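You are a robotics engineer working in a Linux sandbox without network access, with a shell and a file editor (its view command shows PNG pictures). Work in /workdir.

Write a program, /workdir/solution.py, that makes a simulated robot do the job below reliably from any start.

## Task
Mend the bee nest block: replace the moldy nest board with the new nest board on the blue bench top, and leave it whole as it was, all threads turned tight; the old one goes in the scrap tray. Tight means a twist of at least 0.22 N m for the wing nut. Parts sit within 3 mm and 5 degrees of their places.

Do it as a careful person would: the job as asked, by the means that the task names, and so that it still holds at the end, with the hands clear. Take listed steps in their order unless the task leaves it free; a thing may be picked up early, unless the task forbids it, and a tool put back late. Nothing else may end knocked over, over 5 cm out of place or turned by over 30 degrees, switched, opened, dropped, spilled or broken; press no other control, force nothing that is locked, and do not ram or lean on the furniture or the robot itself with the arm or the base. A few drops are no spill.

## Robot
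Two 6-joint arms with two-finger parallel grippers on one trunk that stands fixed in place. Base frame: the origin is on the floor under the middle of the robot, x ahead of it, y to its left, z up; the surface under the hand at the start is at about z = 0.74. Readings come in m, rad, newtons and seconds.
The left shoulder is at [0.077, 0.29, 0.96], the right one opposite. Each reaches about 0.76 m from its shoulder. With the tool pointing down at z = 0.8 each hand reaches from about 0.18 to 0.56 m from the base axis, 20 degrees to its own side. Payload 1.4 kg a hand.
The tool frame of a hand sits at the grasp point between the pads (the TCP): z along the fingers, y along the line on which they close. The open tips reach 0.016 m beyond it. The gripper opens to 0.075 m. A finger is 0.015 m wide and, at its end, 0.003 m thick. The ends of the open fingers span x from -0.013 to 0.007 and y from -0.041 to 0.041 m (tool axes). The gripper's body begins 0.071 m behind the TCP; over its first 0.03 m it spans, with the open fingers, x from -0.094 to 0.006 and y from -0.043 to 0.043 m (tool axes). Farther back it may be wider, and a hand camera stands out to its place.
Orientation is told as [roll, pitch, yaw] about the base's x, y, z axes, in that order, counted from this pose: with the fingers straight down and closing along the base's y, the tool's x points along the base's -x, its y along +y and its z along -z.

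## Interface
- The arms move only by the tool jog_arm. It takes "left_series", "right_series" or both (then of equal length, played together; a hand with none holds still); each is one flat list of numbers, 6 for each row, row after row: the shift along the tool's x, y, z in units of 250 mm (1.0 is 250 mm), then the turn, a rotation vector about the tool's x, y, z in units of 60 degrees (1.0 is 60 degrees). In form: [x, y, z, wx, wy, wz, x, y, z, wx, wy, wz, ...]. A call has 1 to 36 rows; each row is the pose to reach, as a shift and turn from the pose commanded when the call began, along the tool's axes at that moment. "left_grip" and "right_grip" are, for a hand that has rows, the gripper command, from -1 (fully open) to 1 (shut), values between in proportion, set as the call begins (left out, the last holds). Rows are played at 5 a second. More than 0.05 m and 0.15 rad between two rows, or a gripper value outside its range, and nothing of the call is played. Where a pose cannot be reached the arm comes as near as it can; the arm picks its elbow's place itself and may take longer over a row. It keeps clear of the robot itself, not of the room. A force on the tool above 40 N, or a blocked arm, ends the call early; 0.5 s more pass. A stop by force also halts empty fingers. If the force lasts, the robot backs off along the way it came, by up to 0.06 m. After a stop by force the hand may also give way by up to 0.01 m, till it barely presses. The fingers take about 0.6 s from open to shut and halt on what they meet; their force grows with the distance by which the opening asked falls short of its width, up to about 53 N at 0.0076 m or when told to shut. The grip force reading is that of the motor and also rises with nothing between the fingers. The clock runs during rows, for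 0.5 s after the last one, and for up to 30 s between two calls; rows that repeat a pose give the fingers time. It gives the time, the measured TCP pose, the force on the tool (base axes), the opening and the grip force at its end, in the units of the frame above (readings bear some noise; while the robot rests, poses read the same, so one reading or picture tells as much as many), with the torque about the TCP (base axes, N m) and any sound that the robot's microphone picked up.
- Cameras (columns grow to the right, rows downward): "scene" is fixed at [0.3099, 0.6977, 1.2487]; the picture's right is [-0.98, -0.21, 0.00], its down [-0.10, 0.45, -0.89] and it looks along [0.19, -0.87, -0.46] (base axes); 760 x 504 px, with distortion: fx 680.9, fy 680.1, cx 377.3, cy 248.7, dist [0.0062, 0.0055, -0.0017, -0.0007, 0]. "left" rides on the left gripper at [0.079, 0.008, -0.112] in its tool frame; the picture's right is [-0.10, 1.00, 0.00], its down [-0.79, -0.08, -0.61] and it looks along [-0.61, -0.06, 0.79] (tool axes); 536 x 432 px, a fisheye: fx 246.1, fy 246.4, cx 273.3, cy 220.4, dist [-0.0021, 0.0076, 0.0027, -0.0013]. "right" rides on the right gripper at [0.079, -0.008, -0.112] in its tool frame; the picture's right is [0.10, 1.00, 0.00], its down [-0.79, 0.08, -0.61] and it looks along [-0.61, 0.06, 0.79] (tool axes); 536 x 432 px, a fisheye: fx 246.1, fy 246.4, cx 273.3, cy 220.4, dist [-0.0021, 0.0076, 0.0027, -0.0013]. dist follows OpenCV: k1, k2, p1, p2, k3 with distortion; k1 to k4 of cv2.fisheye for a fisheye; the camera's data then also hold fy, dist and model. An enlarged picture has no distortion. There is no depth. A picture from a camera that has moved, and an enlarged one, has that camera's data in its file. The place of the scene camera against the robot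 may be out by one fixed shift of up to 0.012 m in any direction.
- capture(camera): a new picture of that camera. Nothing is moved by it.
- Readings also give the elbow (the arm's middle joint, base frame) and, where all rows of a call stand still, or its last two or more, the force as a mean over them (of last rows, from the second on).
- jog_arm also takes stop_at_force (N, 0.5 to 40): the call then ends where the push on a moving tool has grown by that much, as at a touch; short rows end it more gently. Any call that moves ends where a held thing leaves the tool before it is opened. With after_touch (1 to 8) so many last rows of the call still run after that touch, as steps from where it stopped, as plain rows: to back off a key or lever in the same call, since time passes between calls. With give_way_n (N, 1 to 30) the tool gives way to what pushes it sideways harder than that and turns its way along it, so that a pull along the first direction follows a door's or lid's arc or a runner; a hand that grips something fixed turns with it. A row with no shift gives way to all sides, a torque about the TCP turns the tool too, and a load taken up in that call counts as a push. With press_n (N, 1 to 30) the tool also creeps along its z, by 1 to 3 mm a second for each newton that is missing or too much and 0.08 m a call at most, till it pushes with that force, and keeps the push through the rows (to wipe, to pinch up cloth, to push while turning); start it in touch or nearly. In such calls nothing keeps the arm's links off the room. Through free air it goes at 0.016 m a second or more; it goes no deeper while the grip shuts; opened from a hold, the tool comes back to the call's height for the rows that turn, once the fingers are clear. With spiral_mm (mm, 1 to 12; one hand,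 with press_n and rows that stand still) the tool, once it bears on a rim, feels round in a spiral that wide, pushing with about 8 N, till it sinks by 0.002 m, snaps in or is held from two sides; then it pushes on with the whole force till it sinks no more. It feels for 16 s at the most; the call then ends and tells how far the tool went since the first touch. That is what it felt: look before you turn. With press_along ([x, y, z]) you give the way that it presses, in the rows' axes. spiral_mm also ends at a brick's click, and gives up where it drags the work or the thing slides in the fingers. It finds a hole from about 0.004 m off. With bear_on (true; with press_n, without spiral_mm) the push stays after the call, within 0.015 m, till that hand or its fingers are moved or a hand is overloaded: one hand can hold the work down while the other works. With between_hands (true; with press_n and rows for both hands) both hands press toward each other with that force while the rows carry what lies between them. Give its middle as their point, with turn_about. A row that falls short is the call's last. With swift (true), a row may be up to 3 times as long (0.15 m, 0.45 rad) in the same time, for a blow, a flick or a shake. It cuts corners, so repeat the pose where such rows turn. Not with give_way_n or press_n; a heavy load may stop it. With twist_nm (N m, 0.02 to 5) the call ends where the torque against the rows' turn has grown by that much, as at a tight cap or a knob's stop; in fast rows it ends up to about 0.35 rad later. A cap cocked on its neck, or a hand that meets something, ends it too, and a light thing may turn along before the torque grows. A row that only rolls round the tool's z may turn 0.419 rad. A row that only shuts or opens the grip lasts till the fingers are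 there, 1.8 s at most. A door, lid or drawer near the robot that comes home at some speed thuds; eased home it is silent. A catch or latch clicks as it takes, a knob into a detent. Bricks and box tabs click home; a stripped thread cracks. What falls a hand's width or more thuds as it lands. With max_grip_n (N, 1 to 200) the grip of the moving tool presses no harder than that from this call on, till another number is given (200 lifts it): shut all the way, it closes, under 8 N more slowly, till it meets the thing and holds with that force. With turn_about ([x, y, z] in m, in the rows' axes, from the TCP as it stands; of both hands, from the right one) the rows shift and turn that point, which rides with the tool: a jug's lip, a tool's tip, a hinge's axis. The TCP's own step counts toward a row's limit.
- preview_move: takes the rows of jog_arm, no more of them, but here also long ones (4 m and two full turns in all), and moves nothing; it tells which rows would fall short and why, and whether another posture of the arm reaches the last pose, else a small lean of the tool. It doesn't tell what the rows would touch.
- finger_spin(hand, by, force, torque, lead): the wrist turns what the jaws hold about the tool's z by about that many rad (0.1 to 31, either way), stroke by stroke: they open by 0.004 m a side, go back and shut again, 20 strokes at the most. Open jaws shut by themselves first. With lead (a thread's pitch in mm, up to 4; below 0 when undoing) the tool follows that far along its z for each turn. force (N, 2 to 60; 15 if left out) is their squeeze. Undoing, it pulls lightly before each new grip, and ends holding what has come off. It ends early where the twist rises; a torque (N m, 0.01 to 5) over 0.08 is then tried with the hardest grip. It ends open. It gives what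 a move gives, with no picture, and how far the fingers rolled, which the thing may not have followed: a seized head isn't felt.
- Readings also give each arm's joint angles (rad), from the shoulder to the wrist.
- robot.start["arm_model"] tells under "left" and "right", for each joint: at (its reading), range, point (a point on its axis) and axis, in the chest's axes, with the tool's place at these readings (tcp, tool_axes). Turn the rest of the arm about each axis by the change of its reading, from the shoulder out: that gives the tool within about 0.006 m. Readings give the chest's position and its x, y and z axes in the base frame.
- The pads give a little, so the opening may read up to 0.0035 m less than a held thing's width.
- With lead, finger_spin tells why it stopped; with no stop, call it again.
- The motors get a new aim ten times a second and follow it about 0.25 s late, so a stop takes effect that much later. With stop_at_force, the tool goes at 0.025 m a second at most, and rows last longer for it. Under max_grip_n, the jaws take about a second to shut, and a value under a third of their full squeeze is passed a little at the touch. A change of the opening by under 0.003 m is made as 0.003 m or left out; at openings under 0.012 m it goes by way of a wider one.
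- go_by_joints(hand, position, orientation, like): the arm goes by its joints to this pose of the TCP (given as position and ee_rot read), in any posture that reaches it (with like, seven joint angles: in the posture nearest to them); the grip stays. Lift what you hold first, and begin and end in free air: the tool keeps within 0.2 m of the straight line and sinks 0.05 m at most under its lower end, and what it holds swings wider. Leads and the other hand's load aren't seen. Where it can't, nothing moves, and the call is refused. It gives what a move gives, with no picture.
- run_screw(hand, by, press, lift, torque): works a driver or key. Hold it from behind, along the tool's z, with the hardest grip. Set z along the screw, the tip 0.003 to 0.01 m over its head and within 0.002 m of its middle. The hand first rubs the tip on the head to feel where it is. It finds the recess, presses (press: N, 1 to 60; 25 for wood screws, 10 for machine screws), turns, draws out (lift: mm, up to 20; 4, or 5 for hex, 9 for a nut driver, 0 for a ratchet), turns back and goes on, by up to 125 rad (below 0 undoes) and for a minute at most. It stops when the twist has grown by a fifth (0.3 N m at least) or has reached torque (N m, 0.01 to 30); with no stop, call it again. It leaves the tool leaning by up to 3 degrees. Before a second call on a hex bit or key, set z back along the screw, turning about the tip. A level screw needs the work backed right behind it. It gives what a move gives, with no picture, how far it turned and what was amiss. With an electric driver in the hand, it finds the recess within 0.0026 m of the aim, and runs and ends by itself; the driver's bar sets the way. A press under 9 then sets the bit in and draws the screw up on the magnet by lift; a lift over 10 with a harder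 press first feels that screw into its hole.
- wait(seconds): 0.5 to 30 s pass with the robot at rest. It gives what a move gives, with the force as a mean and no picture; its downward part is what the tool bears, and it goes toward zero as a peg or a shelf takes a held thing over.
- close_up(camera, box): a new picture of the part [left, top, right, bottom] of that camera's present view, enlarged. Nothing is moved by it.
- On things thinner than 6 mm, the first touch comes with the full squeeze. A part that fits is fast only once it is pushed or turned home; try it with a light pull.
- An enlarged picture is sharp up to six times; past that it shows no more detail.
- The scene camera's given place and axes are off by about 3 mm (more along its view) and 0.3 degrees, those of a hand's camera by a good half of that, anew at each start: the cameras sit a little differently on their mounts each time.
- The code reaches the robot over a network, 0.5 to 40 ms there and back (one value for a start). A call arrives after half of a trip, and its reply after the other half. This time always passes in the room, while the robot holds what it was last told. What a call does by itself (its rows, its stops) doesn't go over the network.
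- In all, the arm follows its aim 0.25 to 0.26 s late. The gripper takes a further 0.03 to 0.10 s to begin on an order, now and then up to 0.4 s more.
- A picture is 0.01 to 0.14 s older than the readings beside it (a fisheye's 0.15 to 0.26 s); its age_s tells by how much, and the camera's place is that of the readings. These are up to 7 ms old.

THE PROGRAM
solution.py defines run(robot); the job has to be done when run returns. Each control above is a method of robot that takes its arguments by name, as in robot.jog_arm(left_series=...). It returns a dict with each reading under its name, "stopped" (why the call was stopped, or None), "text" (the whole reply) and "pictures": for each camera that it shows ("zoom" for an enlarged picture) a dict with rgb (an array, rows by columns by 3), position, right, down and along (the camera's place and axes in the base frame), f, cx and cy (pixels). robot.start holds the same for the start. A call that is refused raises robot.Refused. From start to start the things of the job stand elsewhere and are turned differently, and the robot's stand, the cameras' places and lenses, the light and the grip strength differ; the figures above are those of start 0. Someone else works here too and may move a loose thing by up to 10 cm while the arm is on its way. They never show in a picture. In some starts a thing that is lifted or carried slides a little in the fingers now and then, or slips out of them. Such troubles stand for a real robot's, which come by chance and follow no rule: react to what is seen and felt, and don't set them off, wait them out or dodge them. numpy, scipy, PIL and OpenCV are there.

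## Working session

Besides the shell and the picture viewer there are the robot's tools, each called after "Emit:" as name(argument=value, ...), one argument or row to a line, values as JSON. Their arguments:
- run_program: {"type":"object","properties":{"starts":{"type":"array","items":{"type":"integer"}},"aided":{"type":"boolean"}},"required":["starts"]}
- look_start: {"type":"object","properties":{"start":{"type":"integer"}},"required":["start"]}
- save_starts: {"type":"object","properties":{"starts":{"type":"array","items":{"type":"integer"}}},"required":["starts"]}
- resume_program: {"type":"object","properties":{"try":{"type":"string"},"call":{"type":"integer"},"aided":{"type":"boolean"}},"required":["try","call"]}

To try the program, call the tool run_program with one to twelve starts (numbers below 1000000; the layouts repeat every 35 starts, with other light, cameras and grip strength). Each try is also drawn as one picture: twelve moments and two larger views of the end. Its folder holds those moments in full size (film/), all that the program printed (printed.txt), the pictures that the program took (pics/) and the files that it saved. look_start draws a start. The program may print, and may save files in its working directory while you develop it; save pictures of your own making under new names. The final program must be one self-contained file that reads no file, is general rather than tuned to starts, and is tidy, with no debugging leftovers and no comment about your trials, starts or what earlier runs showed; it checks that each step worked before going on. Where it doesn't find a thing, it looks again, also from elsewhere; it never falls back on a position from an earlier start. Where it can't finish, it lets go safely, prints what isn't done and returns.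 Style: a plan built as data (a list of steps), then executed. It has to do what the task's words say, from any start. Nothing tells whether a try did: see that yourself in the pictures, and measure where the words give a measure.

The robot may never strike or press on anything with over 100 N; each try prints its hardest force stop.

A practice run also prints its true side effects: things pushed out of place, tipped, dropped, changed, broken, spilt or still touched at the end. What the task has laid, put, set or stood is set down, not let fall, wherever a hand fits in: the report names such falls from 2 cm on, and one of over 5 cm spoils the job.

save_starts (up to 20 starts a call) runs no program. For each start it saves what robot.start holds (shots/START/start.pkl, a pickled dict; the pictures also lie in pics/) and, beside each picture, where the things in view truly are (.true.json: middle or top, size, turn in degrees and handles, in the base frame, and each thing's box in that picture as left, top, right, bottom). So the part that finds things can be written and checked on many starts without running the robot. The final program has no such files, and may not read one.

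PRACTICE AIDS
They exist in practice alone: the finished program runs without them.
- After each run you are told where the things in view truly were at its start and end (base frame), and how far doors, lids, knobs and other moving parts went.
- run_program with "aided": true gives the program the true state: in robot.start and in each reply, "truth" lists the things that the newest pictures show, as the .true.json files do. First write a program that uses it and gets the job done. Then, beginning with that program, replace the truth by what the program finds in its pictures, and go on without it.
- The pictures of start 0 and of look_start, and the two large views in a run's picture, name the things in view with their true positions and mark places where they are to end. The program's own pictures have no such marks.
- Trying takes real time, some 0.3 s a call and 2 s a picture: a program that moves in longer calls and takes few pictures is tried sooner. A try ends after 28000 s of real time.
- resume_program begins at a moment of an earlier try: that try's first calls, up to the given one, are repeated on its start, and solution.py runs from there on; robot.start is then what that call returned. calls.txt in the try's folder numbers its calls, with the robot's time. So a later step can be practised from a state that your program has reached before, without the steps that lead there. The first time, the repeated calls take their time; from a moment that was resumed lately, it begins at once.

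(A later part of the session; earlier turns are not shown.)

```bash
cd /workdir/dev; cat src/f_*.py src/g_*.py
```

```text
# ---------------------------------------------------------------- the things, and looking at them

QUALITY = {"foot": 0.55, "board": 0.56, "roof": 0.56, "tray": 0.56, "nut": 0.45, "toppled": 0.42}
LENIENT = 0.66
VAGUENESS = {"nut": np.array([0.3, 0.3, 5, 100, 100, 30]) * MM, "toppled": np.array([1, 1, 3, 300, 400, 60]) * MM,
             "tray": six(4 * MM, 0.02), "askew": np.array([1, 1, 4, 40, 40, 10]) * MM}
LEEWAY = {"nut": (0, 0, 0.25), "toppled": (0.15, 0.2, 0.15), "askew": (0.03, 0.02, 0.01)}
WIDE = np.array([10 * MM, 10 * MM, 8 * MM, 0.04, 0.04, 0.08])
AS_IT_IS = [np.eye(4)]
ANY_TURN = [level(0, 0, 0, yaw * DEG) for yaw in range(0, 180, 20)]
SLIGHT_TURNS = [level(0, 0, 0, yaw * DEG) for yaw in (0, -10, 10)]
LEANING = [pose((0, 0, 10 * MM), np.array(tilt) * way * DEG) for tilt in ((14, 0, 0), (28, 0, 0), (0, 10, 0))
           for way in (-1, 1)]


class Place:
    """Where on the bench something of this length stands: x, y and yaw, as entries of the belief."""

    def __init__(self, belief, T, length=FOOT[0]):
        self.belief, self.length = belief, length
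        self.index = belief.add(np.zeros(3), np.zeros(3))
        self.move(T)

    def pose(self, entries=None):
        x, y, yaw = self.belief.mean[self.index] if entries is None else entries
        return level(x, y, BENCH_Z, yaw)

    def move(self, T):
        self.belief.mean[self.index] = [*T[:2, 3], yaw_of(T)]

    def loosen(self, doubt):
        self.belief.loosen(self.index, [doubt, doubt, 2 * doubt / self.length])


class Thing:
    """A thing at an offset from its base, which is a place or the arm that holds it.

    `seat` is its pose in the whole block; `missing` tells that it has yet to be seen where it is thought to be.
    A nut that lies on its side is of the kind "toppled".
    """

    def __init__(self, name, kind, seat=None):
        self.name, self.kind, self.seat, self.hue = name, kind, seat, HUES.get(kind)
        self.base, self.offset, self.missing = None, np.eye(4), True

    @property
    def size(self):
        return SIZES[self.kind]

    def manner(self):
        """Its kind, or that it rests at a slant."""
        return "askew" if tilt_of(self.offset) > 1 * DEG else self.kind

    def pose(self):
        return self.base.pose() @ self.offset

    def corners(self):
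        return carry(self.pose(), box(self.size))

    def attach(self, base, offset):
        self.base, self.offset, self.missing = base, offset, False

    def is_under(self, points):
        return (np.abs(carry(inv(self.pose()), points)[:, :2]) < self.size[:2] / 2).all()


class Scene:
    """The things of the job, and what the hands' cameras tell of them."""

    def __init__(self, robot):
        self.belief = Belief()
        self.arms = [Arm(robot, side, self.belief) for side in ("left", "right")]
        self.block = Place(self.belief, np.eye(4))
        self.foot = Thing("the block", "foot", np.eye(4))
        self.layers = [Thing(f"nest board {k + 1}", "board", level(0, 0, FOOT[2] + k * BOARD[2], 0))
                       for k in range(BOARD_COUNT)]
        self.layers.append(Thing("the roof", "roof", level(0, 0, SEAT - ROOF[2], 0)))
        self.nuts = [Thing(f"wing nut {k + 1}", "nut", level(x, 0, SEAT, 90 * DEG))
                     for k, x in enumerate((ROD_X, -ROD_X))]
        self.new, self.tray = Thing("the new nest board", "board"), Thing("the scrap tray", "tray")
        self.things = [self.foot, *self.layers, *self.nuts, self.new, self.tray]
        for part in (self.foot, *self.layers, *self.nuts):
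            part.attach(self.block, part.seat)
        self.foot.missing, self.map = True, None

    def known(self):
        return [thing for thing in self.things if not thing.missing]

    def lost(self):
        return [thing for thing in self.things if thing.missing]

    def standing(self):
        return [thing for thing in self.known() if isinstance(thing.base, Place)]

    def held(self, arm):
        return next((thing for thing in self.things if thing.base is arm), None)

    def stack(self):
        """The layers that are on the rods, from the bottom up."""
        layers = [thing for thing in self.known() if thing.base is self.block and thing.kind in ("board", "roof")]
        return sorted(layers, key=lambda layer: layer.offset[2, 3])

    def height_of(self, part):
        return part.pose()[2, 3] - BENCH_Z

    def fallen(self, part, T):
        """The pose in which a part rests straight below a pose."""
        floors = [other.pose()[2, 3] + (TRAY_FLOOR if other is self.tray else other.size[2])
                  for other in self.standing()
                  if other is not part and other not in self.nuts and other.is_under(T[None, :3, 3])]
        return level(*T[:2, 3], max(floors, default=BENCH_Z), yaw_of(T))

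    def put(self, thing, T, doubt):
        """Note that a thing stands by itself at about this pose."""
        place = self.block if thing is self.foot else Place(self.belief, T, thing.size[0])
        place.move(T)
        place.loosen(doubt)
        thing.attach(place, inv(place.pose()) @ T)

    def is_over_rods(self, part):
        return np.linalg.norm((inv(self.block.pose()) @ part.pose() - part.seat)[:2, 3]) < 10 * MM

    def lose(self, part):
        """Note that a part has left the fingers, and is to be looked for below them."""
        if self.is_over_rods(part) and part.kind != "toppled":
            part.attach(self.block, inv(self.block.pose()) @ part.pose())
        else:
            self.put(part, self.fallen(part, part.pose()), 10 * MM)
        part.missing = True

    def shape_of(self, thing):
        """A thing's shape, and the things that this shape stands for."""
        shape, stack = SHAPES[thing.kind], self.stack() if thing is self.foot else []
        if stack:
            shape += SHAPES[stack[-1].kind].at(stack[-1].offset)
        if len(stack) > 1:
            shape += cuboid(BOARD * [1, 1, len(stack) - 1]).at(stack[0].seat)
        return shape, [thing, *stack]

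    def fit(self, arm, thing, T, spread, picture=None, stances=AS_IT_IS, demand=1.0):
        """A thing's pose in the camera's frame, from about T; None if the picture does not show it there."""
        shape, members = self.shape_of(thing)
        others = [BULK[other.kind].at(other.pose()) for other in self.known()
                  if other not in members and not (other.base is self.block and self.foot.missing)]
        cover = total(others).blank(0.4 * MM) + hand_shape(arm.opening).at(arm.pose()).blank(0.8 * MM)
        if picture is None:
            points = (shape.at(T) + cover).seen_from(arm.camera()[:3, 3])[:, 0]
            if arm.sees(points).sum() < 30:
                return None
            picture = arm.photo(np.vstack([points + 2 * spread[:3] * way for way in (-1, 1)]))
        fits = [fit_shape(picture, shape + cover.at(inv(G)), inv(arm.camera()) @ G, spread) for G in T @ stances]
        best = max(filter(None, fits), key=lambda fit: fit.quality, default=None)
        return best if best and best.quality > demand * QUALITY[thing.kind] else None

    def mismatch(self, arm, thing, seen):
        """The entries of the belief that decide where a standing thing shows, and how they miss the pose seen."""
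        return (np.append(arm.errors, thing.base.index),
                lambda x: as_six(inv(arm.camera(x[:-3]) @ seen) @ thing.base.pose(x[-3:]) @ thing.offset))

    def learn(self, arm, thing, fit):
        """Correct a standing thing's place, and the arm's errors, by a fit; False if the two disagree."""
        same_way = np.cos(yaw_of(arm.camera() @ fit.pose) - yaw_of(thing.pose())) > 0
        noise = 2 * fit.covariance + np.diag(VAGUENESS.get(thing.manner(), six(0.25 * MM, 0.001)) ** 2)
        return self.belief.update(*self.mismatch(arm, thing, turned(fit.pose, 0 if same_way else np.pi)), noise)

    def locate(self, arm, thing, doubt, picture=None, demand=1.0):
        """Look for a standing thing near its known place, from which it may have moved by `doubt`."""
        thing.base.loosen(doubt)
        index, miss = self.mismatch(arm, thing, inv(arm.camera()) @ thing.pose())
        _, _, covariance = self.belief.linearise(index, miss, self.belief.mean[index])
        spread = np.minimum(np.sqrt(np.diag(covariance)) + six(0.6 * MM, 0.002), WIDE)
        spread[3:] = np.maximum(spread[3:], LEEWAY.get(thing.manner(), 0))
        fit = self.fit(arm, thing, thing.pose(), spread, picture, demand=demand)
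        return fit is not None and self.learn(arm, thing, fit)

    def look(self, arm, thing, doubt=1 * MM, picture=None):
        if not (self.locate(arm, thing, doubt, picture) or self.locate(arm, thing, 6 * MM, demand=LENIENT)):
            thing.missing = True
            raise Trouble(f"{thing.name} is not where it was")

    def likely_poses(self, thing, view):
        """Where a view suggests that a thing stands, and where it was last thought to be."""
        others = [other for other in self.standing() if other not in (thing, self.tray)
                  and not (other.base is self.block and (thing is self.foot or self.foot.missing))]
        cover = total(solid(other.corners()) for other in others).blank(2 * MM)
        faces = [(thing, 0)]
        if thing is self.foot:
            faces = [(top, top.offset[2, 3]) for top in self.stack()[-1:]] + faces
        elif thing.base and self.height_of(thing) > 10 * MM:
            faces.append((thing, self.fallen(thing, thing.pose())[2, 3] - BENCH_Z))
        poses = [view.candidates(face.size, face.hue, floor + face.size[2] / 2, cover) for face, floor in faces]
        if self.map:
            poses = [[T for T in some if distance(T, thing.pose()) < 0.25] for some in poses]
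        poses = [T for some in poses for T in some[:3]]
        if self.map or not thing.missing:
            poses.insert(0 if self.map else 1, thing.pose())
        return poses if thing in (self.foot, self.tray) else [self.fallen(thing, T) for T in poses]

    def spot(self, arm, thing, view):
        """Look for a standing thing all over a view; a part may have fallen, and lie on its side or at a slant."""
        ways = [(thing.kind, SLIGHT_TURNS, WIDE)]
        if thing in self.nuts:
            ways = [("nut", ANY_TURN, np.array([3, 3, 2, 10, 10, 150]) * MM),
                    ("toppled", both_ways(np.array(ANY_TURN)), np.array([3, 3, 2, 150, 200, 150]) * MM)]
        elif self.map and thing.kind in ("board", "roof"):
            ways.append((thing.kind, LEANING, WIDE * [1, 1, 1, 2, 1.5, 1]))
        poses = self.likely_poses(thing, view)
        for (thing.kind, stances, spread), T in itertools.product(ways, poses):
            fit = self.fit(arm, thing, T, spread, stances=stances)
            if fit and self.adopt(arm, thing, fit, T[2, 3]):
                return True
        return False

    def adopt(self, arm, thing, fit, floor):
        """Take it that a fit shows a thing that rests at this height, unless the two disagree."""
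        before = (thing.base, thing.offset, thing.missing)
        if thing.missing:
            found = arm.camera() @ fit.pose
            if thing.base and thing.kind != "toppled" and np.cos(yaw_of(found) - yaw_of(thing.pose())) < 0:
                found = turned(found, np.pi)
            askew = self.map and thing.kind in ("board", "roof") and tilt_of(found) > 4 * DEG
            self.put(thing, found if askew else level(*found[:2, 3], floor, yaw_of(found)), 50 * MM)
        if self.learn(arm, thing, fit):
            arm.calibrated |= thing is self.foot
            return True
        if thing is self.foot:
            self.belief.loosen(arm.offsets, np.full(6, 0.01))
        thing.base, thing.offset, thing.missing = before
        return False

    def spot_on_rods(self, arm, part):
        """Look for a part that was lost over the rods, at every height at which it can have stayed."""
        top, nut = [self.foot, *self.stack()][-1], part in self.nuts
        if nut:
            part.kind = "nut"
        lowest, yaw = top.offset[2, 3] + top.size[2], yaw_of(part.offset)
        spread = np.array([1.5 * MM, 1.5 * MM, 3 * MM, 0.01, 0.02, 0.15 if nut else 0.01])
        for height in np.arange(lowest, ROD_TOP + 5 * MM, 9 * MM):
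            T = self.block.pose() @ level(part.seat[0, 3], 0, height, yaw)
            fit = self.fit(arm, part, T, spread, stances=ANY_TURN if nut else AS_IT_IS)
            found = fit and inv(self.block.pose()) @ arm.camera() @ fit.pose
            if fit and found[2, 3] > lowest - 4 * MM:
                height = found[2, 3] if found[2, 3] > lowest + 3 * MM else lowest
                part.attach(self.block, level(part.seat[0, 3], 0, height, yaw_of(found)))
                return True
        return False

    def look_round(self, arm):
        """Look for the block and for all that is missing; gives the picture and the motors' angles."""
        shot = arm.photo(), arm.motors
        if not arm.fingers_found:
            arm.fingers_found = arm.find_fingers()
        self.spot(arm, self.foot, arm.view(*shot))
        for thing in self.lost():
            if thing is not self.foot and not (thing.base is self.block and self.spot_on_rods(arm, thing)):
                self.spot(arm, thing, arm.view(*shot))
        return shot

    def in_fingers(self, part):
        return abs(part.base.opening - part.size[1]) < 5 * MM

    def check_grip(self, part):
        if not self.in_fingers(part):
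            raise Trouble(f"{part.name} is not in the fingers")

    def gauge_held(self, part):
        """Measure how a part sits in the fingers."""
        self.check_grip(part)
        if part.kind == "toppled":
            return
        arm = part.base
        close = np.array([2.5 * MM, 0.6 * MM, 2 * MM, 0.012, 0.04, 0.15 if part.kind == "nut" else 0.01])
        fit = (self.fit(arm, part, part.pose(), close)
               or self.fit(arm, part, part.pose(), close * [4, 1, 3, 1, 5, 2], demand=LENIENT))
        if fit is None:
            raise Trouble(f"cannot make out {part.name} in the fingers")
        part.offset = inv(arm.pose()) @ arm.camera() @ fit.pose

    def gauge_nut(self, arm, nut, search=False):
        """Measure the block, and the turn and the height of a nut on its rod."""
        picture = arm.photo(carry(nut.pose(), corners((-0.04, -0.04, -0.005), (0.04, 0.04, 0.02))))
        self.look(arm, self.foot, picture=picture)
        spread = np.array([0.5 * MM, 0.5 * MM, 1.5 * MM, 0.003, 0.003, 0.15])
        fit = (not search and self.fit(arm, nut, nut.pose(), spread, picture)
               or self.fit(arm, nut, nut.pose(), spread, picture, ANY_TURN, LENIENT))
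        if fit is None:
            nut.missing = True
            raise Trouble(f"cannot make out {nut.name} on its rod")
        found = inv(self.block.pose()) @ arm.camera() @ fit.pose
        nut.offset = level(nut.seat[0, 3], 0, found[2, 3], yaw_of(found))

    def shades(self, arm):
        """How bright the side of each nest board in the block is."""
        picture = arm.photo(carry(self.block.pose(), box(np.append(ROOF[:2], SEAT))))
        seen = inv(arm.camera()) @ self.block.pose()
        side = np.sign(inv(seen)[1, 3]) * BOARD[1] / 2
        face = lattice(np.linspace(-0.06, 0.06, 30), [side], np.linspace(4, 11, 4) * MM).reshape(-1, 3)
        pixels = [picture.project(carry(seen @ board.seat, face)) for board in self.layers[:-1]]
        return np.median(tones(picture.colours(np.array(pixels))).sum(2), axis=1)

    def clearance(self, points, ignore=None):
        """How far points are from all that stands on the bench, but for what stands at one place."""
        gaps = [np.full(points.shape[:-1], 1.0) if self.map is None else self.map.gap(points)]
        gaps += [np.linalg.norm(points[..., :2] - arm.chain.points[0, :2], axis=-1) - 0.07 for arm in self.arms]
        for thing in self.things:
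            if isinstance(thing.base, Place) and not (ignore and distance(thing.base.pose(), ignore.pose()) < 25 * MM):
                gaps.append(gap_to_box(points, thing.pose(), thing.size))
                if thing is self.foot:
                    gaps.append(gap_to_box(points, thing.pose(), np.array([2 * ROD_X + 8 * MM, 20 * MM, ROD_TOP])))
        return np.min(gaps, 0)


# ---------------------------------------------------------------- choosing grasps, places and paths

PINCH = 12 * MM
PINCH_HEIGHT = 8 * MM
SWEEP = 98 * DEG
NO_WAY = (-1, None, None, None)


def hand_over(T, lean=0.0, back=0.0):
    """The tool's pose with the fingers pinching at T, `back` of it toward the camera, and leaning that way."""
    return T @ pose((-back, 0, 0), (0, -lean, 0)) @ pose(turn=TOOL_DOWN) @ pose((0, 0, -PINCH))


def grasps_of(kind):
    """Poses of the tool in a part's frame, what each costs, and which let the camera see the rods' foot."""
    if kind == "toppled":
        ways = np.array([(np.pi, -40 * DEG, -2 * MM), (0, 9 * DEG, 4 * MM), (np.pi, 9 * DEG, -4 * MM)])
    elif kind == "nut":
        ways = lattice([0, np.pi], np.array([6, 10, 14, 20]) * DEG, [0]).reshape(-1, 3)
    else:
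        ways = lattice([0, np.pi], np.array([0, 8, 16, 24]) * DEG, np.array([0, 15, 30, 42]) * MM).reshape(-1, 3)
    _, lean, back = ways.T
    tools = np.array([hand_over(level(0, 0, PINCH_HEIGHT, flip), *way) for flip, *way in ways])
    costs = 0.6 * np.maximum(lean - 9 * DEG, 9 * DEG - lean.clip(0))
    if kind in ("nut", "toppled"):
        return tools, costs, np.full(len(tools), True)
    return tools, costs + 5 * np.abs(back - 18 * MM), (back >= 0.1 * lean - 14 * MM) & (back >= 0.17 * (lean - 8 * DEG))


def footprint(size):
    return lattice(np.linspace(-0.5, 0.5, 7), np.linspace(-0.5, 0.5, 4), [0]).reshape(-1, 3) * size


class Planner(Scene):
    """A merit of 1 means ample reach and room, one of 0 that there is none left."""

    def __init__(self, robot):
        super().__init__(robot)
        self.blocked = []

    def headroom(self, T, place):
        """How far a part or the fingertips rise from a pose to be clear of the place where it is."""
        return np.maximum(BENCH_Z + ROD_TOP + 16 * MM - T[..., 2, 3], 45 * MM) if place is self.block else 40 * MM

    def merit(self, poses, grasps, place=None):
        """The merit of holding a part, for each arm, grasp and pose; `place` is what it rests on."""
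        above = poses.copy()
        above[:, 2, 3] += self.headroom(poses, place)
        tools = np.array([poses, above])[:, None] @ grasps[:, None]
        reach = np.array([arm.slack(tools).min(0) for arm in self.arms]) / 0.15
        hand = hand_points(FULL_OPENING)
        gap, worth = np.full(reach.shape[1:], -1.0), (reach > 0).any(0)
        points, tips = carry(tools[0][worth], hand), hand[:, 2] > -20 * MM
        around = self.clearance(points, place)
        around = np.where(tips, np.maximum(around, 1.5 * MM + 0.1 * around), around - 10 * MM)
        over_bench = points[..., 2] - BENCH_Z + np.where(tips, 15 * MM, -3 * MM)
        gap[worth] = np.minimum(around, over_bench).min(-1).clip(None, 15 * MM)
        for tool in self.blocked:
            gap[worth] -= 12 * MM * (np.abs(points - carry(tool, hand)).max((1, 2)) < 10 * MM)
        return np.minimum(reach, gap / (15 * MM)).clip(-1, 1)

    def ways_to_hold(self, part, threading=False):
        """The grasps of a part where it is now, with the merit and the cost of each for each arm."""
        if part.base in self.arms:
            return inv(part.offset)[None], np.where([[arm is part.base] for arm in self.arms], 1.0, -9.0), np.zeros(1)
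        grasps, costs, sighted = grasps_of(part.kind)
        merit = self.merit(part.pose()[None], grasps, part.base)[..., 0]
        keep = (merit > 0).any(0) & (sighted | (not threading))
        return grasps[keep], merit[:, keep], costs[keep]

    def ways_onward(self, part, targets, place):
        """Like ways_to_hold, for a part at the best of the targets."""
        grasps, costs, sighted = grasps_of(part.kind)
        return grasps, self.merit(targets, grasps, place).max(2) - 9 * (~sighted & (place is self.block)), costs

    def best_transfer(self, part, targets, place):
        """The merit, arm, grasp and target of the best way to take a part to one of the targets."""
        grasps, at_source, costs = self.ways_to_hold(part, place is self.block)
        if not len(grasps):
            return NO_WAY
        merit = np.minimum(at_source[..., None], self.merit(targets, grasps, place))
        a, g, t = np.unravel_index((merit - costs[:, None] - 0.002 * np.arange(len(targets))).argmax(), merit.shape)
        return merit[a, g, t], self.arms[a], grasps[g], targets[t]

    def free_spots(self, part, margin):
        """Poses on the bare bench with a margin round the part, the nearest ones first."""
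        ground = footprint(np.maximum(part.size, BOARD[1]))
        cells = GRID[::5, ::5][self.map.room[::5, ::5] > BOARD[1] / 2 + margin / 2]
        spots = np.array([pose(cell) @ turn for cell in cells for turn in ANY_TURN])
        spots = spots[on_grid(self.map.room, carry(spots, ground)).min(1) > margin / 2]
        place = part.base if isinstance(part.base, Place) and part.base is not self.block else None
        spots = spots[self.clearance(carry(spots, ground + [0, 0, 8 * MM]), place).min(1) > margin]
        return spots[np.argsort(np.linalg.norm(spots[:, :2, 3] - part.pose()[:2, 3], axis=1), kind="stable")]

    def best_spot(self, part, onward=None):
        """Like best_transfer, to a free spot from which the part can be taken again in one of the `onward` ways."""
        grasps, at_source, costs = self.ways_to_hold(part)
        best = NO_WAY
        for margin, worth in ((32 * MM, 1.0), (20 * MM, 0.6)) if len(grasps) else ():
            spots = self.free_spots(part, margin)
            for first in range(0, len(spots), 60):
                some = spots[first:first + 60]
                score = np.minimum(at_source[..., None], self.merit(some, grasps)) - costs[:, None]
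                if onward and score.max() > best[0]:
                    later, at_end, later_costs = onward
                    back = np.minimum(at_end[..., None], self.merit(some, later)) - later_costs[:, None]
                    score = np.minimum(score, back.max((0, 1))) + 0.05 * score
                a, g, t = np.unravel_index(score.argmax(), score.shape)
                value = min(score[a, g, t], worth) - 0.5 * np.linalg.norm(some[t, :2, 3] - part.pose()[:2, 3])
                if value > best[0] and score[a, g, t] > -0.1:
                    best = (value, self.arms[a], grasps[g], some[t])
                if best[0] > min(worth, at_source.max()) - 0.5 * np.linalg.norm(some[-1, :2, 3] - part.pose()[:2, 3]) - 0.1:
                    break
        if best[1] is None:
            raise Trouble(f"there is no free spot within reach for {part.name}")
        return best

    def best_wrench(self, rod):
        """The merit, arm, grasp and middle heading for turning a nut that sits at this pose."""
        grasps, costs, _ = (ways[:4] for ways in grasps_of("nut"))
        choices = []
        for arm in self.arms:
            middle = arm.chain.bearing(rod)
            poses = np.array([level(*rod[:3, 3] + [0, 0, rise], middle + turn)
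                              for turn in np.linspace(-SWEEP, SWEEP, 7) for rise in (0, 30 * MM)])
            merits = (arm.slack(poses @ grasps[:, None]).min(1) / 0.15).clip(-1, 1.5)
            choices += [(merit - cost, arm, grasp, middle) for merit, cost, grasp in zip(merits, costs, grasps)]
        return max(choices, key=lambda choice: choice[0])

    def work_merit(self, T):
        """How well the arms could work on the block if it stood at a pose."""
        nuts = min(self.best_wrench(T @ nut.seat)[0] for nut in self.nuts)
        if nuts < 0:
            return nuts
        grasps, costs, sighted = grasps_of("board")
        boards = self.merit((T @ self.new.seat)[None], grasps, self.block)[..., 0] - costs
        return min(nuts, boards[:, sighted].max() + 0.1, boards.max(1).min() + 0.5)

    def best_work_pose(self):
        """The pose nearest to the block's own, with a free way to it, at which it is well within reach."""
        here = self.block.pose()
        shifts = lattice(np.arange(-14, 5), np.arange(-10, 11), [0]).reshape(-1, 3) * 10 * MM
        best = (self.work_merit(here) + 0.3, here)
        for shift in shifts[np.argsort(np.linalg.norm(shifts, axis=1), kind="stable")][1:]:
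            if best[0] > 0.8:
                break
            way = np.array([pose(shift * share) @ here for share in (0.5, 1)])
            points = carry(way, footprint(FOOT) + [0, 0, 8 * MM])
            if on_grid(self.map.room, points).min() > 8 * MM and self.clearance(points, self.block).min() > 22 * MM:
                best = max(best, (self.work_merit(way[1]) - 0.001, way[1]), key=lambda choice: choice[0])
        return best[1]

    def aloft(self, arm, T, height):
        """The posture at or above a height over a pose, drawn in toward the shoulder as far as need be."""
        T = raised(T, max(height - T[2, 3], 0))
        inward = unit((arm.chain.points[0] - T[:3, 3]) * [1, 1, 0])
        poses = np.array([pose(inward * step) @ T for step in np.arange(20) * 10 * MM])
        return arm.chain.inverse(poses[(arm.slack(poses) > 0.03).argmax()])

    def best_trail(self, arm, goal):
        """Postures that lead to a pose, as low as is clear of everything."""
        start, end = arm.joints(), arm.chain.inverse(goal)
        if arm.slack(goal) < -0.08:
            raise Trouble(f"the {arm.side} arm cannot reach there")
        points = hand_points(arm.opening)
        for thing in self.known():
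            if thing.base is arm:
                points = np.vstack([points, carry(thing.offset, footprint(thing.size))])
        best = (-np.inf, None)
        for height in (None, 0.81, 0.85, 0.89, 0.92, 0.95, 0.98):
            stops = [start, *(self.aloft(arm, T, height) for T in (arm.pose(), goal) if height), end]
            if np.isnan(stops).any():
                continue
            trail = np.vstack([np.linspace(a, b, 25) for a, b in zip(stops, stops[1:])])
            tools = arm.chain.forward(trail)
            swept = carry(tools, points)
            gap = np.minimum(self.clearance(swept), swept[..., 2] - BENCH_Z).min(1)
            gone = np.append(0, np.cumsum(strides(tools)))
            wanted = np.minimum(gap[0] + 0.15 * gone, gap[-1] + 0.15 * (gone[-1] - gone)).clip(None, 25 * MM)
            best = max(best, ((gap - wanted).min(), trail), key=lambda choice: choice[0])
            if best[0] > -3 * MM:
                break
        return best[1]
```

```bash
cd /workdir/dev; cat src/h_*.py
```

```text
# ---------------------------------------------------------------- handling

HOVER = 4.5 * MM
AIMS = np.array([(0, 0, 0), (0, 0, 0), (0, 0, 0), (1, 0, 0), (-1, 0, 0), (0, 1, 0), (0, -1, 0),
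                 (0, 0, 14), (0, 0, -14), (2, 0, 0), (-2, 0, 0)]) * MM


class Hands(Planner):
    """Taking, carrying and putting down. Each method checks its work and raises Trouble if it failed."""

    def park(self, arm):
        goal = hand_over(level(0.2, 0.42 * arm.sign, 0.99, 30 * DEG * arm.sign))
        if distance(arm.pose(), goal) > 50 * MM:
            arm.run_along(self.best_trail(arm, goal), FAST)

    def travel(self, arm, goal):
        self.park(next(other for other in self.arms if other is not arm))
        arm.run_along(self.best_trail(arm, goal), STEADY if self.held(arm) else FAST)
        if distance(arm.pose(), goal) > 35 * MM:
            arm.relax()
            raise Trouble(f"something holds the {arm.side} arm back")

    def open_hand(self, arm):
        if arm.opening < FULL_OPENING - 2 * MM:
            arm.grip(FULL_OPENING)

    def withdraw(self, arm, height):
        """Go straight up, by this much or as far as the arm reaches."""
        poses = np.array([raised(arm.pose(), share * height) for share in np.linspace(1, 0, 11)])
        arm.line(poses[(arm.slack(poses) > min(0, arm.slack(poses[-1]) - 0.01)).argmax()], STEADY / 2)

    def grasp(self, arm, part, grasp):
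        """Close the fingers on a standing part."""
        witness, planned = self.foot if part.base is self.block else part, part.pose()
        self.open_hand(arm)
        self.travel(arm, raised(planned @ grasp, self.headroom(planned, part.base)))
        self.look(arm, witness, 2 * MM)
        if distance(planned, part.pose()) > 25 * MM:
            raise Trouble(f"{part.name} has moved")
        arm.line(raised(part.pose() @ grasp, 22 * MM), STEADY / 2)
        self.look(arm, witness)
        arm.line(part.pose() @ grasp)
        self.look(arm, witness, 0.5 * MM)
        goal = part.pose() @ grasp
        if distance(arm.pose(), goal) > BLOCKED or not arm.settle(goal, 1.3 * MM):
            self.blocked.append(goal)
            raise Trouble(f"the fingers did not get round {part.name}")
        if part.kind == "toppled":
            arm.dip(6 * MM)
        arm.grip(0)
        if abs(arm.opening - part.size[1]) > 5 * MM:
            witness.missing = True
            raise Trouble(f"the fingers missed {part.name}")

    def take(self, arm, part, grasp):
        """Lift a part clear of where it is, unless it is in the hand already."""
        if part.base is arm:
            return
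        place = part.base
        self.grasp(arm, part, grasp)
        offset = inv(arm.pose()) @ part.pose()
        offset[1, 3] = 0
        part.attach(arm, offset)
        if place is self.block:
            self.glide(part, ROD_TOP + 3 * MM)
        self.withdraw(arm, 14 * MM if place is self.block else 35 * MM)
        self.gauge_held(part)

    def lower(self, part, target):
        """Lower a held part until it rests at about this pose."""
        arm = part.base
        for gap in (22 * MM, 6 * MM):
            arm.line(raised(target, gap) @ inv(part.offset), rest=1)
            if part.pose()[2, 3] > target[2, 3] + gap + 7 * MM:
                raise Trouble(f"something is in the way of {part.name}")
        arm.settle(raised(target, 6 * MM) @ inv(part.offset), 3 * MM)
        for depth in np.array([4, 8, 12]) * MM:
            arm.line(raised(target, -depth) @ inv(part.offset), CREEP, push=TOUCH)
            if part.pose()[2, 3] - target[2, 3] + depth > 2.5 * MM:
                return
        raise Trouble(f"nothing bears {part.name}")

    def set_down(self, part, target):
        """Stand a held part at a pose, and see that it stays there."""
        arm = part.base
        self.travel(arm, raised(target, 40 * MM) @ inv(part.offset))
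        self.gauge_held(part)
        self.lower(part, target)
        self.check_grip(part)
        resting = level(*part.pose()[:2, 3], target[2, 3], yaw_of(part.pose()))
        arm.relax()
        arm.grip(FULL_OPENING)
        if tilt_of(target) > 45 * DEG:
            part.kind, resting = "nut", self.fallen(part, part.pose() @ ON_SIDE)
        self.put(part, resting, 2 * MM)
        self.withdraw(arm, 40 * MM)
        self.look(arm, part, 2 * MM)

    def lay_down(self, part, onward=None):
        """Move a part to a free spot of the bench."""
        _, arm, grasp, spot = self.best_spot(part, onward)
        self.take(arm, part, grasp)
        self.set_down(part, spot)

    def on_rods(self, part, height):
        """The tool's pose with a held part in line with the rods, the way round that it is now."""
        turn = yaw_of(part.pose()) - yaw_of(self.block.pose())
        turn -= 0 if part.kind == "nut" else wrap(turn, np.pi)
        return self.block.pose() @ level(part.seat[0, 3], 0, height, turn) @ inv(part.offset)

    def glide(self, part, height):
        """Slide a held part up or down the rods, in short steps, never forcing it."""
        arm, way, sticking = part.base, np.sign(height - self.height_of(part)), 0
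        while way * (height - self.height_of(part)) > 2.5 * MM:
            before = self.height_of(part)
            step = 13 * MM if way > 0 else min(before - height, 13 * MM)
            arm.line(self.on_rods(part, before + way * step), SLOW, push=TOUCH, rest=1)
            if way * (self.height_of(part) - before) < step / 2 - 1.5 * MM:
                arm.relax()
                sticking += 1
                if sticking > 6:
                    raise Trouble(f"{part.name} sticks on the rods")
                self.sight(part)

    def sight(self, part):
        """Measure how a held part sits in the fingers and where the block is."""
        arm = part.base
        self.gauge_held(part)
        self.look(arm, self.foot)

    def line_up(self, part, aim):
        """Bring a held part to where a dip lands its holes on the tips of the rods."""
        arm = part.base
        goal = self.on_rods(part, ROD_TOP - 0.5 * MM) @ part.offset @ level(aim[0], aim[1], 0, aim[2])
        holes = [(0, 0, 0)] if part.kind == "nut" else [(-ROD_X, 0, 0), (ROD_X, 0, 0)]
        tolerance = np.array([0.1, 0.1, 0.1, 15, 15, 50 if part.kind == "nut" else 2]) * MM
        for _ in range(8):
            drop = part.pose()[2, 3] - goal[2, 3]
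            landing = arm.chain.forward(arm.dipped(drop)) @ part.offset
            miss = np.linalg.norm((carry(landing, holes) - carry(goal, holes))[:, :2], axis=1).max()
            if miss < 0.45 * MM and 1.5 * MM < drop < 9 * MM and tilt_of(landing) < 1.5 * DEG:
                break
            by_wrist = arm.chain.approach(arm.dipped(drop), goal, tolerance, np.array([1e-5, 1, 1e-5, 1, 1, 1]),
                                          part.offset)
            if tilt_of(arm.chain.forward(by_wrist) @ part.offset) > 1.2 * DEG or not 2.5 * MM < drop < 9 * MM:
                posture = arm.chain.inverse(goal @ inv(part.offset))
                posture[1] += HOVER / arm.chain.jacobian(posture)[2, 1]
                arm.line(arm.chain.forward(posture), rest=1)
            else:
                by_wrist[:3] = arm.joints()[:3]
                arm.follow(by_wrist[None], push=TOUCH)
        return part.pose()[2, 3] - goal[2, 3]

    def slips_on(self, part):
        """Whether light dips take a held part from the tips of the rods down onto them."""
        for k in range(8):
            before = self.height_of(part)
            part.base.dip(3.5 * MM)
            if self.height_of(part) < ROD_TOP - 4.5 * MM:
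                return True
            if k and self.height_of(part) > before - 0.6 * MM:
                break
        return False

    def thread(self, part, target, height):
        """Take a held part over the rods, turned like the target, and down them to a height."""
        arm = part.base
        self.travel(arm, raised(target, BENCH_Z + ROD_TOP + 18 * MM - target[2, 3]) @ inv(part.offset))
        self.sight(part)
        arm.line(self.on_rods(part, ROD_TOP + HOVER + 1.5 * MM))
        for aim in AIMS:
            self.line_up(part, aim)
            self.sight(part)
            arm.dip(self.line_up(part, aim) + 3 * MM)
            if self.slips_on(part):
                break
            arm.dip(self.height_of(part) - ROD_TOP - HOVER)
        else:
            raise Trouble(f"{part.name} does not go onto the rods")
        self.glide(part, height + 2 * MM)
        arm.line(self.on_rods(part, height - 3 * MM), CREEP, push=TOUCH)
        self.check_grip(part)

    def bring(self, part, targets, place):
        """Get a part into a hand that can take it to one of the targets, and give that target."""
        merit, arm, grasp, target = self.best_transfer(part, targets, place)
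        if merit < 0.25:
            detour, other, first_grasp, spot = self.best_spot(part, self.ways_onward(part, targets, place))
            if detour > merit + 0.1:
                self.take(other, part, first_grasp)
                self.set_down(part, spot)
                merit, arm, grasp, target = self.best_transfer(part, targets, place)
        if merit < -0.25:
            raise Trouble(f"no hand can take {part.name} to its place")
        self.take(arm, part, grasp)
        return target

    def stand_up(self, nut):
        """Take a nut that lies on its side by the tips of its wings, and roll it nearly upright on the bench."""
        rolled = pose(turn=(0, -10 * DEG, 0)) @ level(0, 0, 0, 90 * DEG) @ inv(ON_SIDE)
        self.set_down(nut, self.bring(nut, both_ways(self.free_spots(nut, 32 * MM)[:1000:7]) @ rolled, None))

    def shift_block(self, place):
        """Carry the bolted block, just off the bench, to a place."""
        roof = self.layers[-1]
        grasps, costs, _ = grasps_of("roof")
        ends = np.array([roof.pose(), place.pose() @ roof.offset])
        merit = self.merit(ends, grasps, self.block).min(2) - costs - 8 * np.abs(grasps[:, 0, 3])
        a, g = np.unravel_index(merit.argmax(), merit.shape)
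        arm = self.arms[a]
        self.grasp(arm, roof, grasps[g])
        offset = inv(arm.pose()) @ self.block.pose()
        try:
            arm.line(raised(arm.pose(), 5 * MM), CREEP, push=BLOCK_WEIGHT * UP)
            arm.line(raised(place.pose(), 5 * MM) @ inv(offset), SLOW, push=BLOCK_WEIGHT * UP)
            arm.settle(raised(place.pose(), 3 * MM) @ inv(offset), 1.5 * MM, push=BLOCK_WEIGHT * UP)
            arm.line(raised(place.pose(), -2 * MM) @ inv(offset), CREEP, push=TOUCH)
        finally:
            self.block.move(arm.pose() @ offset)
            self.block.loosen(2 * MM)
        self.open_hand(arm)
        self.withdraw(arm, 45 * MM)
        self.look(arm, self.foot, 2 * MM)


# ---------------------------------------------------------------- turning a wing nut

QUARTER = 90 * DEG
LOOSEN, TIGHTEN = 1, -1
LIGHT_GRIP = NUT[1] - 4 * MM
TIGHT_READING = 0.4  # N m at the wrist: the 0.22 that is asked for, the joint's own friction and a margin


class Wrench:
    """A hand that turns a nut in half turns. Headings are counted from the middle of its stroke."""

    def __init__(self, hands, nut):
        self.hands, self.nut = hands, nut
        _, self.arm, self.grasp, self.middle = hands.best_wrench(hands.block.pose() @ nut.seat)

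    def ways_to_hold(self):
        """The grasps with which this hand can bring the nut to its rod, with their merits and costs."""
        merits = np.where([[arm is self.arm] * 2 for arm in self.hands.arms], 1.0, -9.0)
        return both_ways(np.eye(4)) @ self.grasp, merits, np.zeros(2)

    def rise(self):
        return self.hands.height_of(self.nut) - SEAT

    def heading(self):
        return wrap(yaw_of(self.arm.pose() @ inv(self.grasp)) - self.middle)

    def nut_at(self, heading, rise):
        return level(*(self.hands.block.pose() @ self.nut.seat)[:3, 3] + rise * UP, self.middle + heading)

    def tool(self, heading, rise):
        return self.nut_at(heading, rise) @ self.grasp

    def start(self, way):
        """The heading, as far back as can be, at which the fingers fit beside the wings."""
        wings = way * (yaw_of(self.nut.pose()) - self.middle)
        return way * max(wrap(wings + 30 * DEG, np.pi) - 30 * DEG, -QUARTER)

    def sweep(self, heading, pace, lead=0.0, **options):
        first, rise = self.heading(), self.rise()
        turns = eased(abs(heading - first) / pace) * (heading - first)
        poses = [self.tool(first + turn, rise + lead * turn / (2 * np.pi)) for turn in turns]
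        return self.arm.follow(self.arm.chain.inverse(poses), **options)

    def come(self, way):
        """Bring the open fingers round the nut."""
        self.hands.open_hand(self.arm)
        self.hands.travel(self.arm, self.tool(self.start(way), self.rise() + 35 * MM))
        self.hands.look(self.arm, self.hands.foot, 2 * MM)
        self.hands.gauge_nut(self.arm, self.nut, search=True)
        self.arm.line(self.tool(self.heading(), self.rise()))

    def engage(self, way, opening):
        """Swing the open fingers back and close them on the nut."""
        self.hands.open_hand(self.arm)
        for _ in range(3):
            if abs(self.start(way) - self.heading()) > 12 * DEG:
                self.sweep(self.start(way), 0.3)
            self.hands.gauge_nut(self.arm, self.nut)
            if abs(self.start(way) - self.heading()) <= 12 * DEG:
                break
        self.arm.settle(self.tool(self.heading(), self.rise()), 1.3 * MM, rest=1)
        self.arm.grip(opening)
        if abs(self.arm.opening - NUT[1]) > 5 * MM:
            raise Trouble(f"the fingers missed {self.nut.name}")

    def turn(self, heading, pace, push, **options):
        """Turn the gripped nut, pushing it up or down the while; False if the twist stopped it."""
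        first = self.heading()
        done = self.sweep(heading, pace, PITCH, rest=1, push=push * UP, **options)
        turn = self.heading() - first
        self.nut.offset = turned(raised(self.nut.offset, PITCH * turn / (2 * np.pi)), turn)
        return done

    def comes_free(self):
        """Pull lightly at the gripped nut; whether it slides up its rod while the block stays down."""
        hands, arm, low = self.hands, self.arm, self.arm.pose()
        arm.line(raised(low, 7 * MM), CREEP, push=TOUCH)
        if arm.pose()[2, 3] - low[2, 3] < 3.5 * MM:
            return False
        fit = hands.fit(arm, hands.foot, hands.block.pose(), six(2 * MM, 0.015))
        return not fit or carry(arm.camera() @ fit.pose, [self.nut.seat[:3, 3]])[0, 2] < BENCH_Z + SEAT + 3 * MM

    def unscrew(self):
        """Turn the nut off its thread and lift it from the rod."""
        self.come(LOOSEN)
        for _ in range(24):
            seated = self.rise() < 0.9 * MM
            self.engage(LOOSEN, 0 if seated else LIGHT_GRIP)
            held, last = inv(self.arm.pose()) @ self.nut.pose(), self.rise() > THREAD_LENGTH - 0.7 * MM
            self.turn(QUARTER, 0.12 if seated else 0.2, -8 * seated, twist_nm=0.8)
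            if last and self.comes_free():
                self.nut.attach(self.arm, held)
                self.arm.grip(0)
                self.hands.glide(self.nut, ROD_TOP + 3 * MM)
                self.hands.withdraw(self.arm, 14 * MM)
                return self.hands.gauge_held(self.nut)
        raise Trouble(f"{self.nut.name} does not come off")

    def start_thread(self):
        """Set the held nut on its rod and give it a first half turn."""
        self.hands.thread(self.nut, self.nut_at(QUARTER, 0), SEAT + THREAD_LENGTH)
        turn = yaw_of(self.nut.pose()) - yaw_of(self.hands.block.pose())
        self.nut.attach(self.hands.block, level(self.nut.seat[0, 3], 0, SEAT + THREAD_LENGTH, turn))
        self.arm.grip(LIGHT_GRIP)
        self.turn(-QUARTER, 0.2, -2.5, twist_nm=0.2)

    def run_down(self):
        """Turn the nut down until it touches the roof."""
        for _ in range(24):
            self.engage(TIGHTEN, LIGHT_GRIP)
            if self.rise() > 1.0 * MM:
                self.turn(-QUARTER, 0.2, -2.5 * (self.rise() > THREAD_LENGTH - 1.2 * MM), twist_nm=0.2)
            elif not self.turn(-QUARTER, 0.08, -6, twist_nm=0.1):
                return
        raise Trouble(f"{self.nut.name} does not run down")

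    def tighten(self):
        """Turn the seated nut on in small steps, pressing so that the block holds still, until it is tight."""
        for _ in range(5):
            self.engage(TIGHTEN, 0)
            heading, twists = self.heading() - 5 * DEG, [0, 0]
            while heading > -SWEEP:
                self.turn(heading, 0.1, -12)
                twists.append(abs(self.arm.twist))
                if np.mean(twists[-3:]) > TIGHT_READING or np.mean(twists[-2:]) > 1.15 * TIGHT_READING:
                    return
                heading -= (10 if len(twists) > 4 and twists[-1] < 0.28 else 4) * DEG
        raise Trouble(f"{self.nut.name} does not get tight")

    def leave(self):
        self.arm.relax()
        self.hands.open_hand(self.arm)
        self.hands.gauge_nut(self.arm, self.nut)
        self.hands.withdraw(self.arm, 35 * MM)
        if self.rise() > 1.2 * MM:
            raise Trouble(f"{self.nut.name} is not down on the roof")
```

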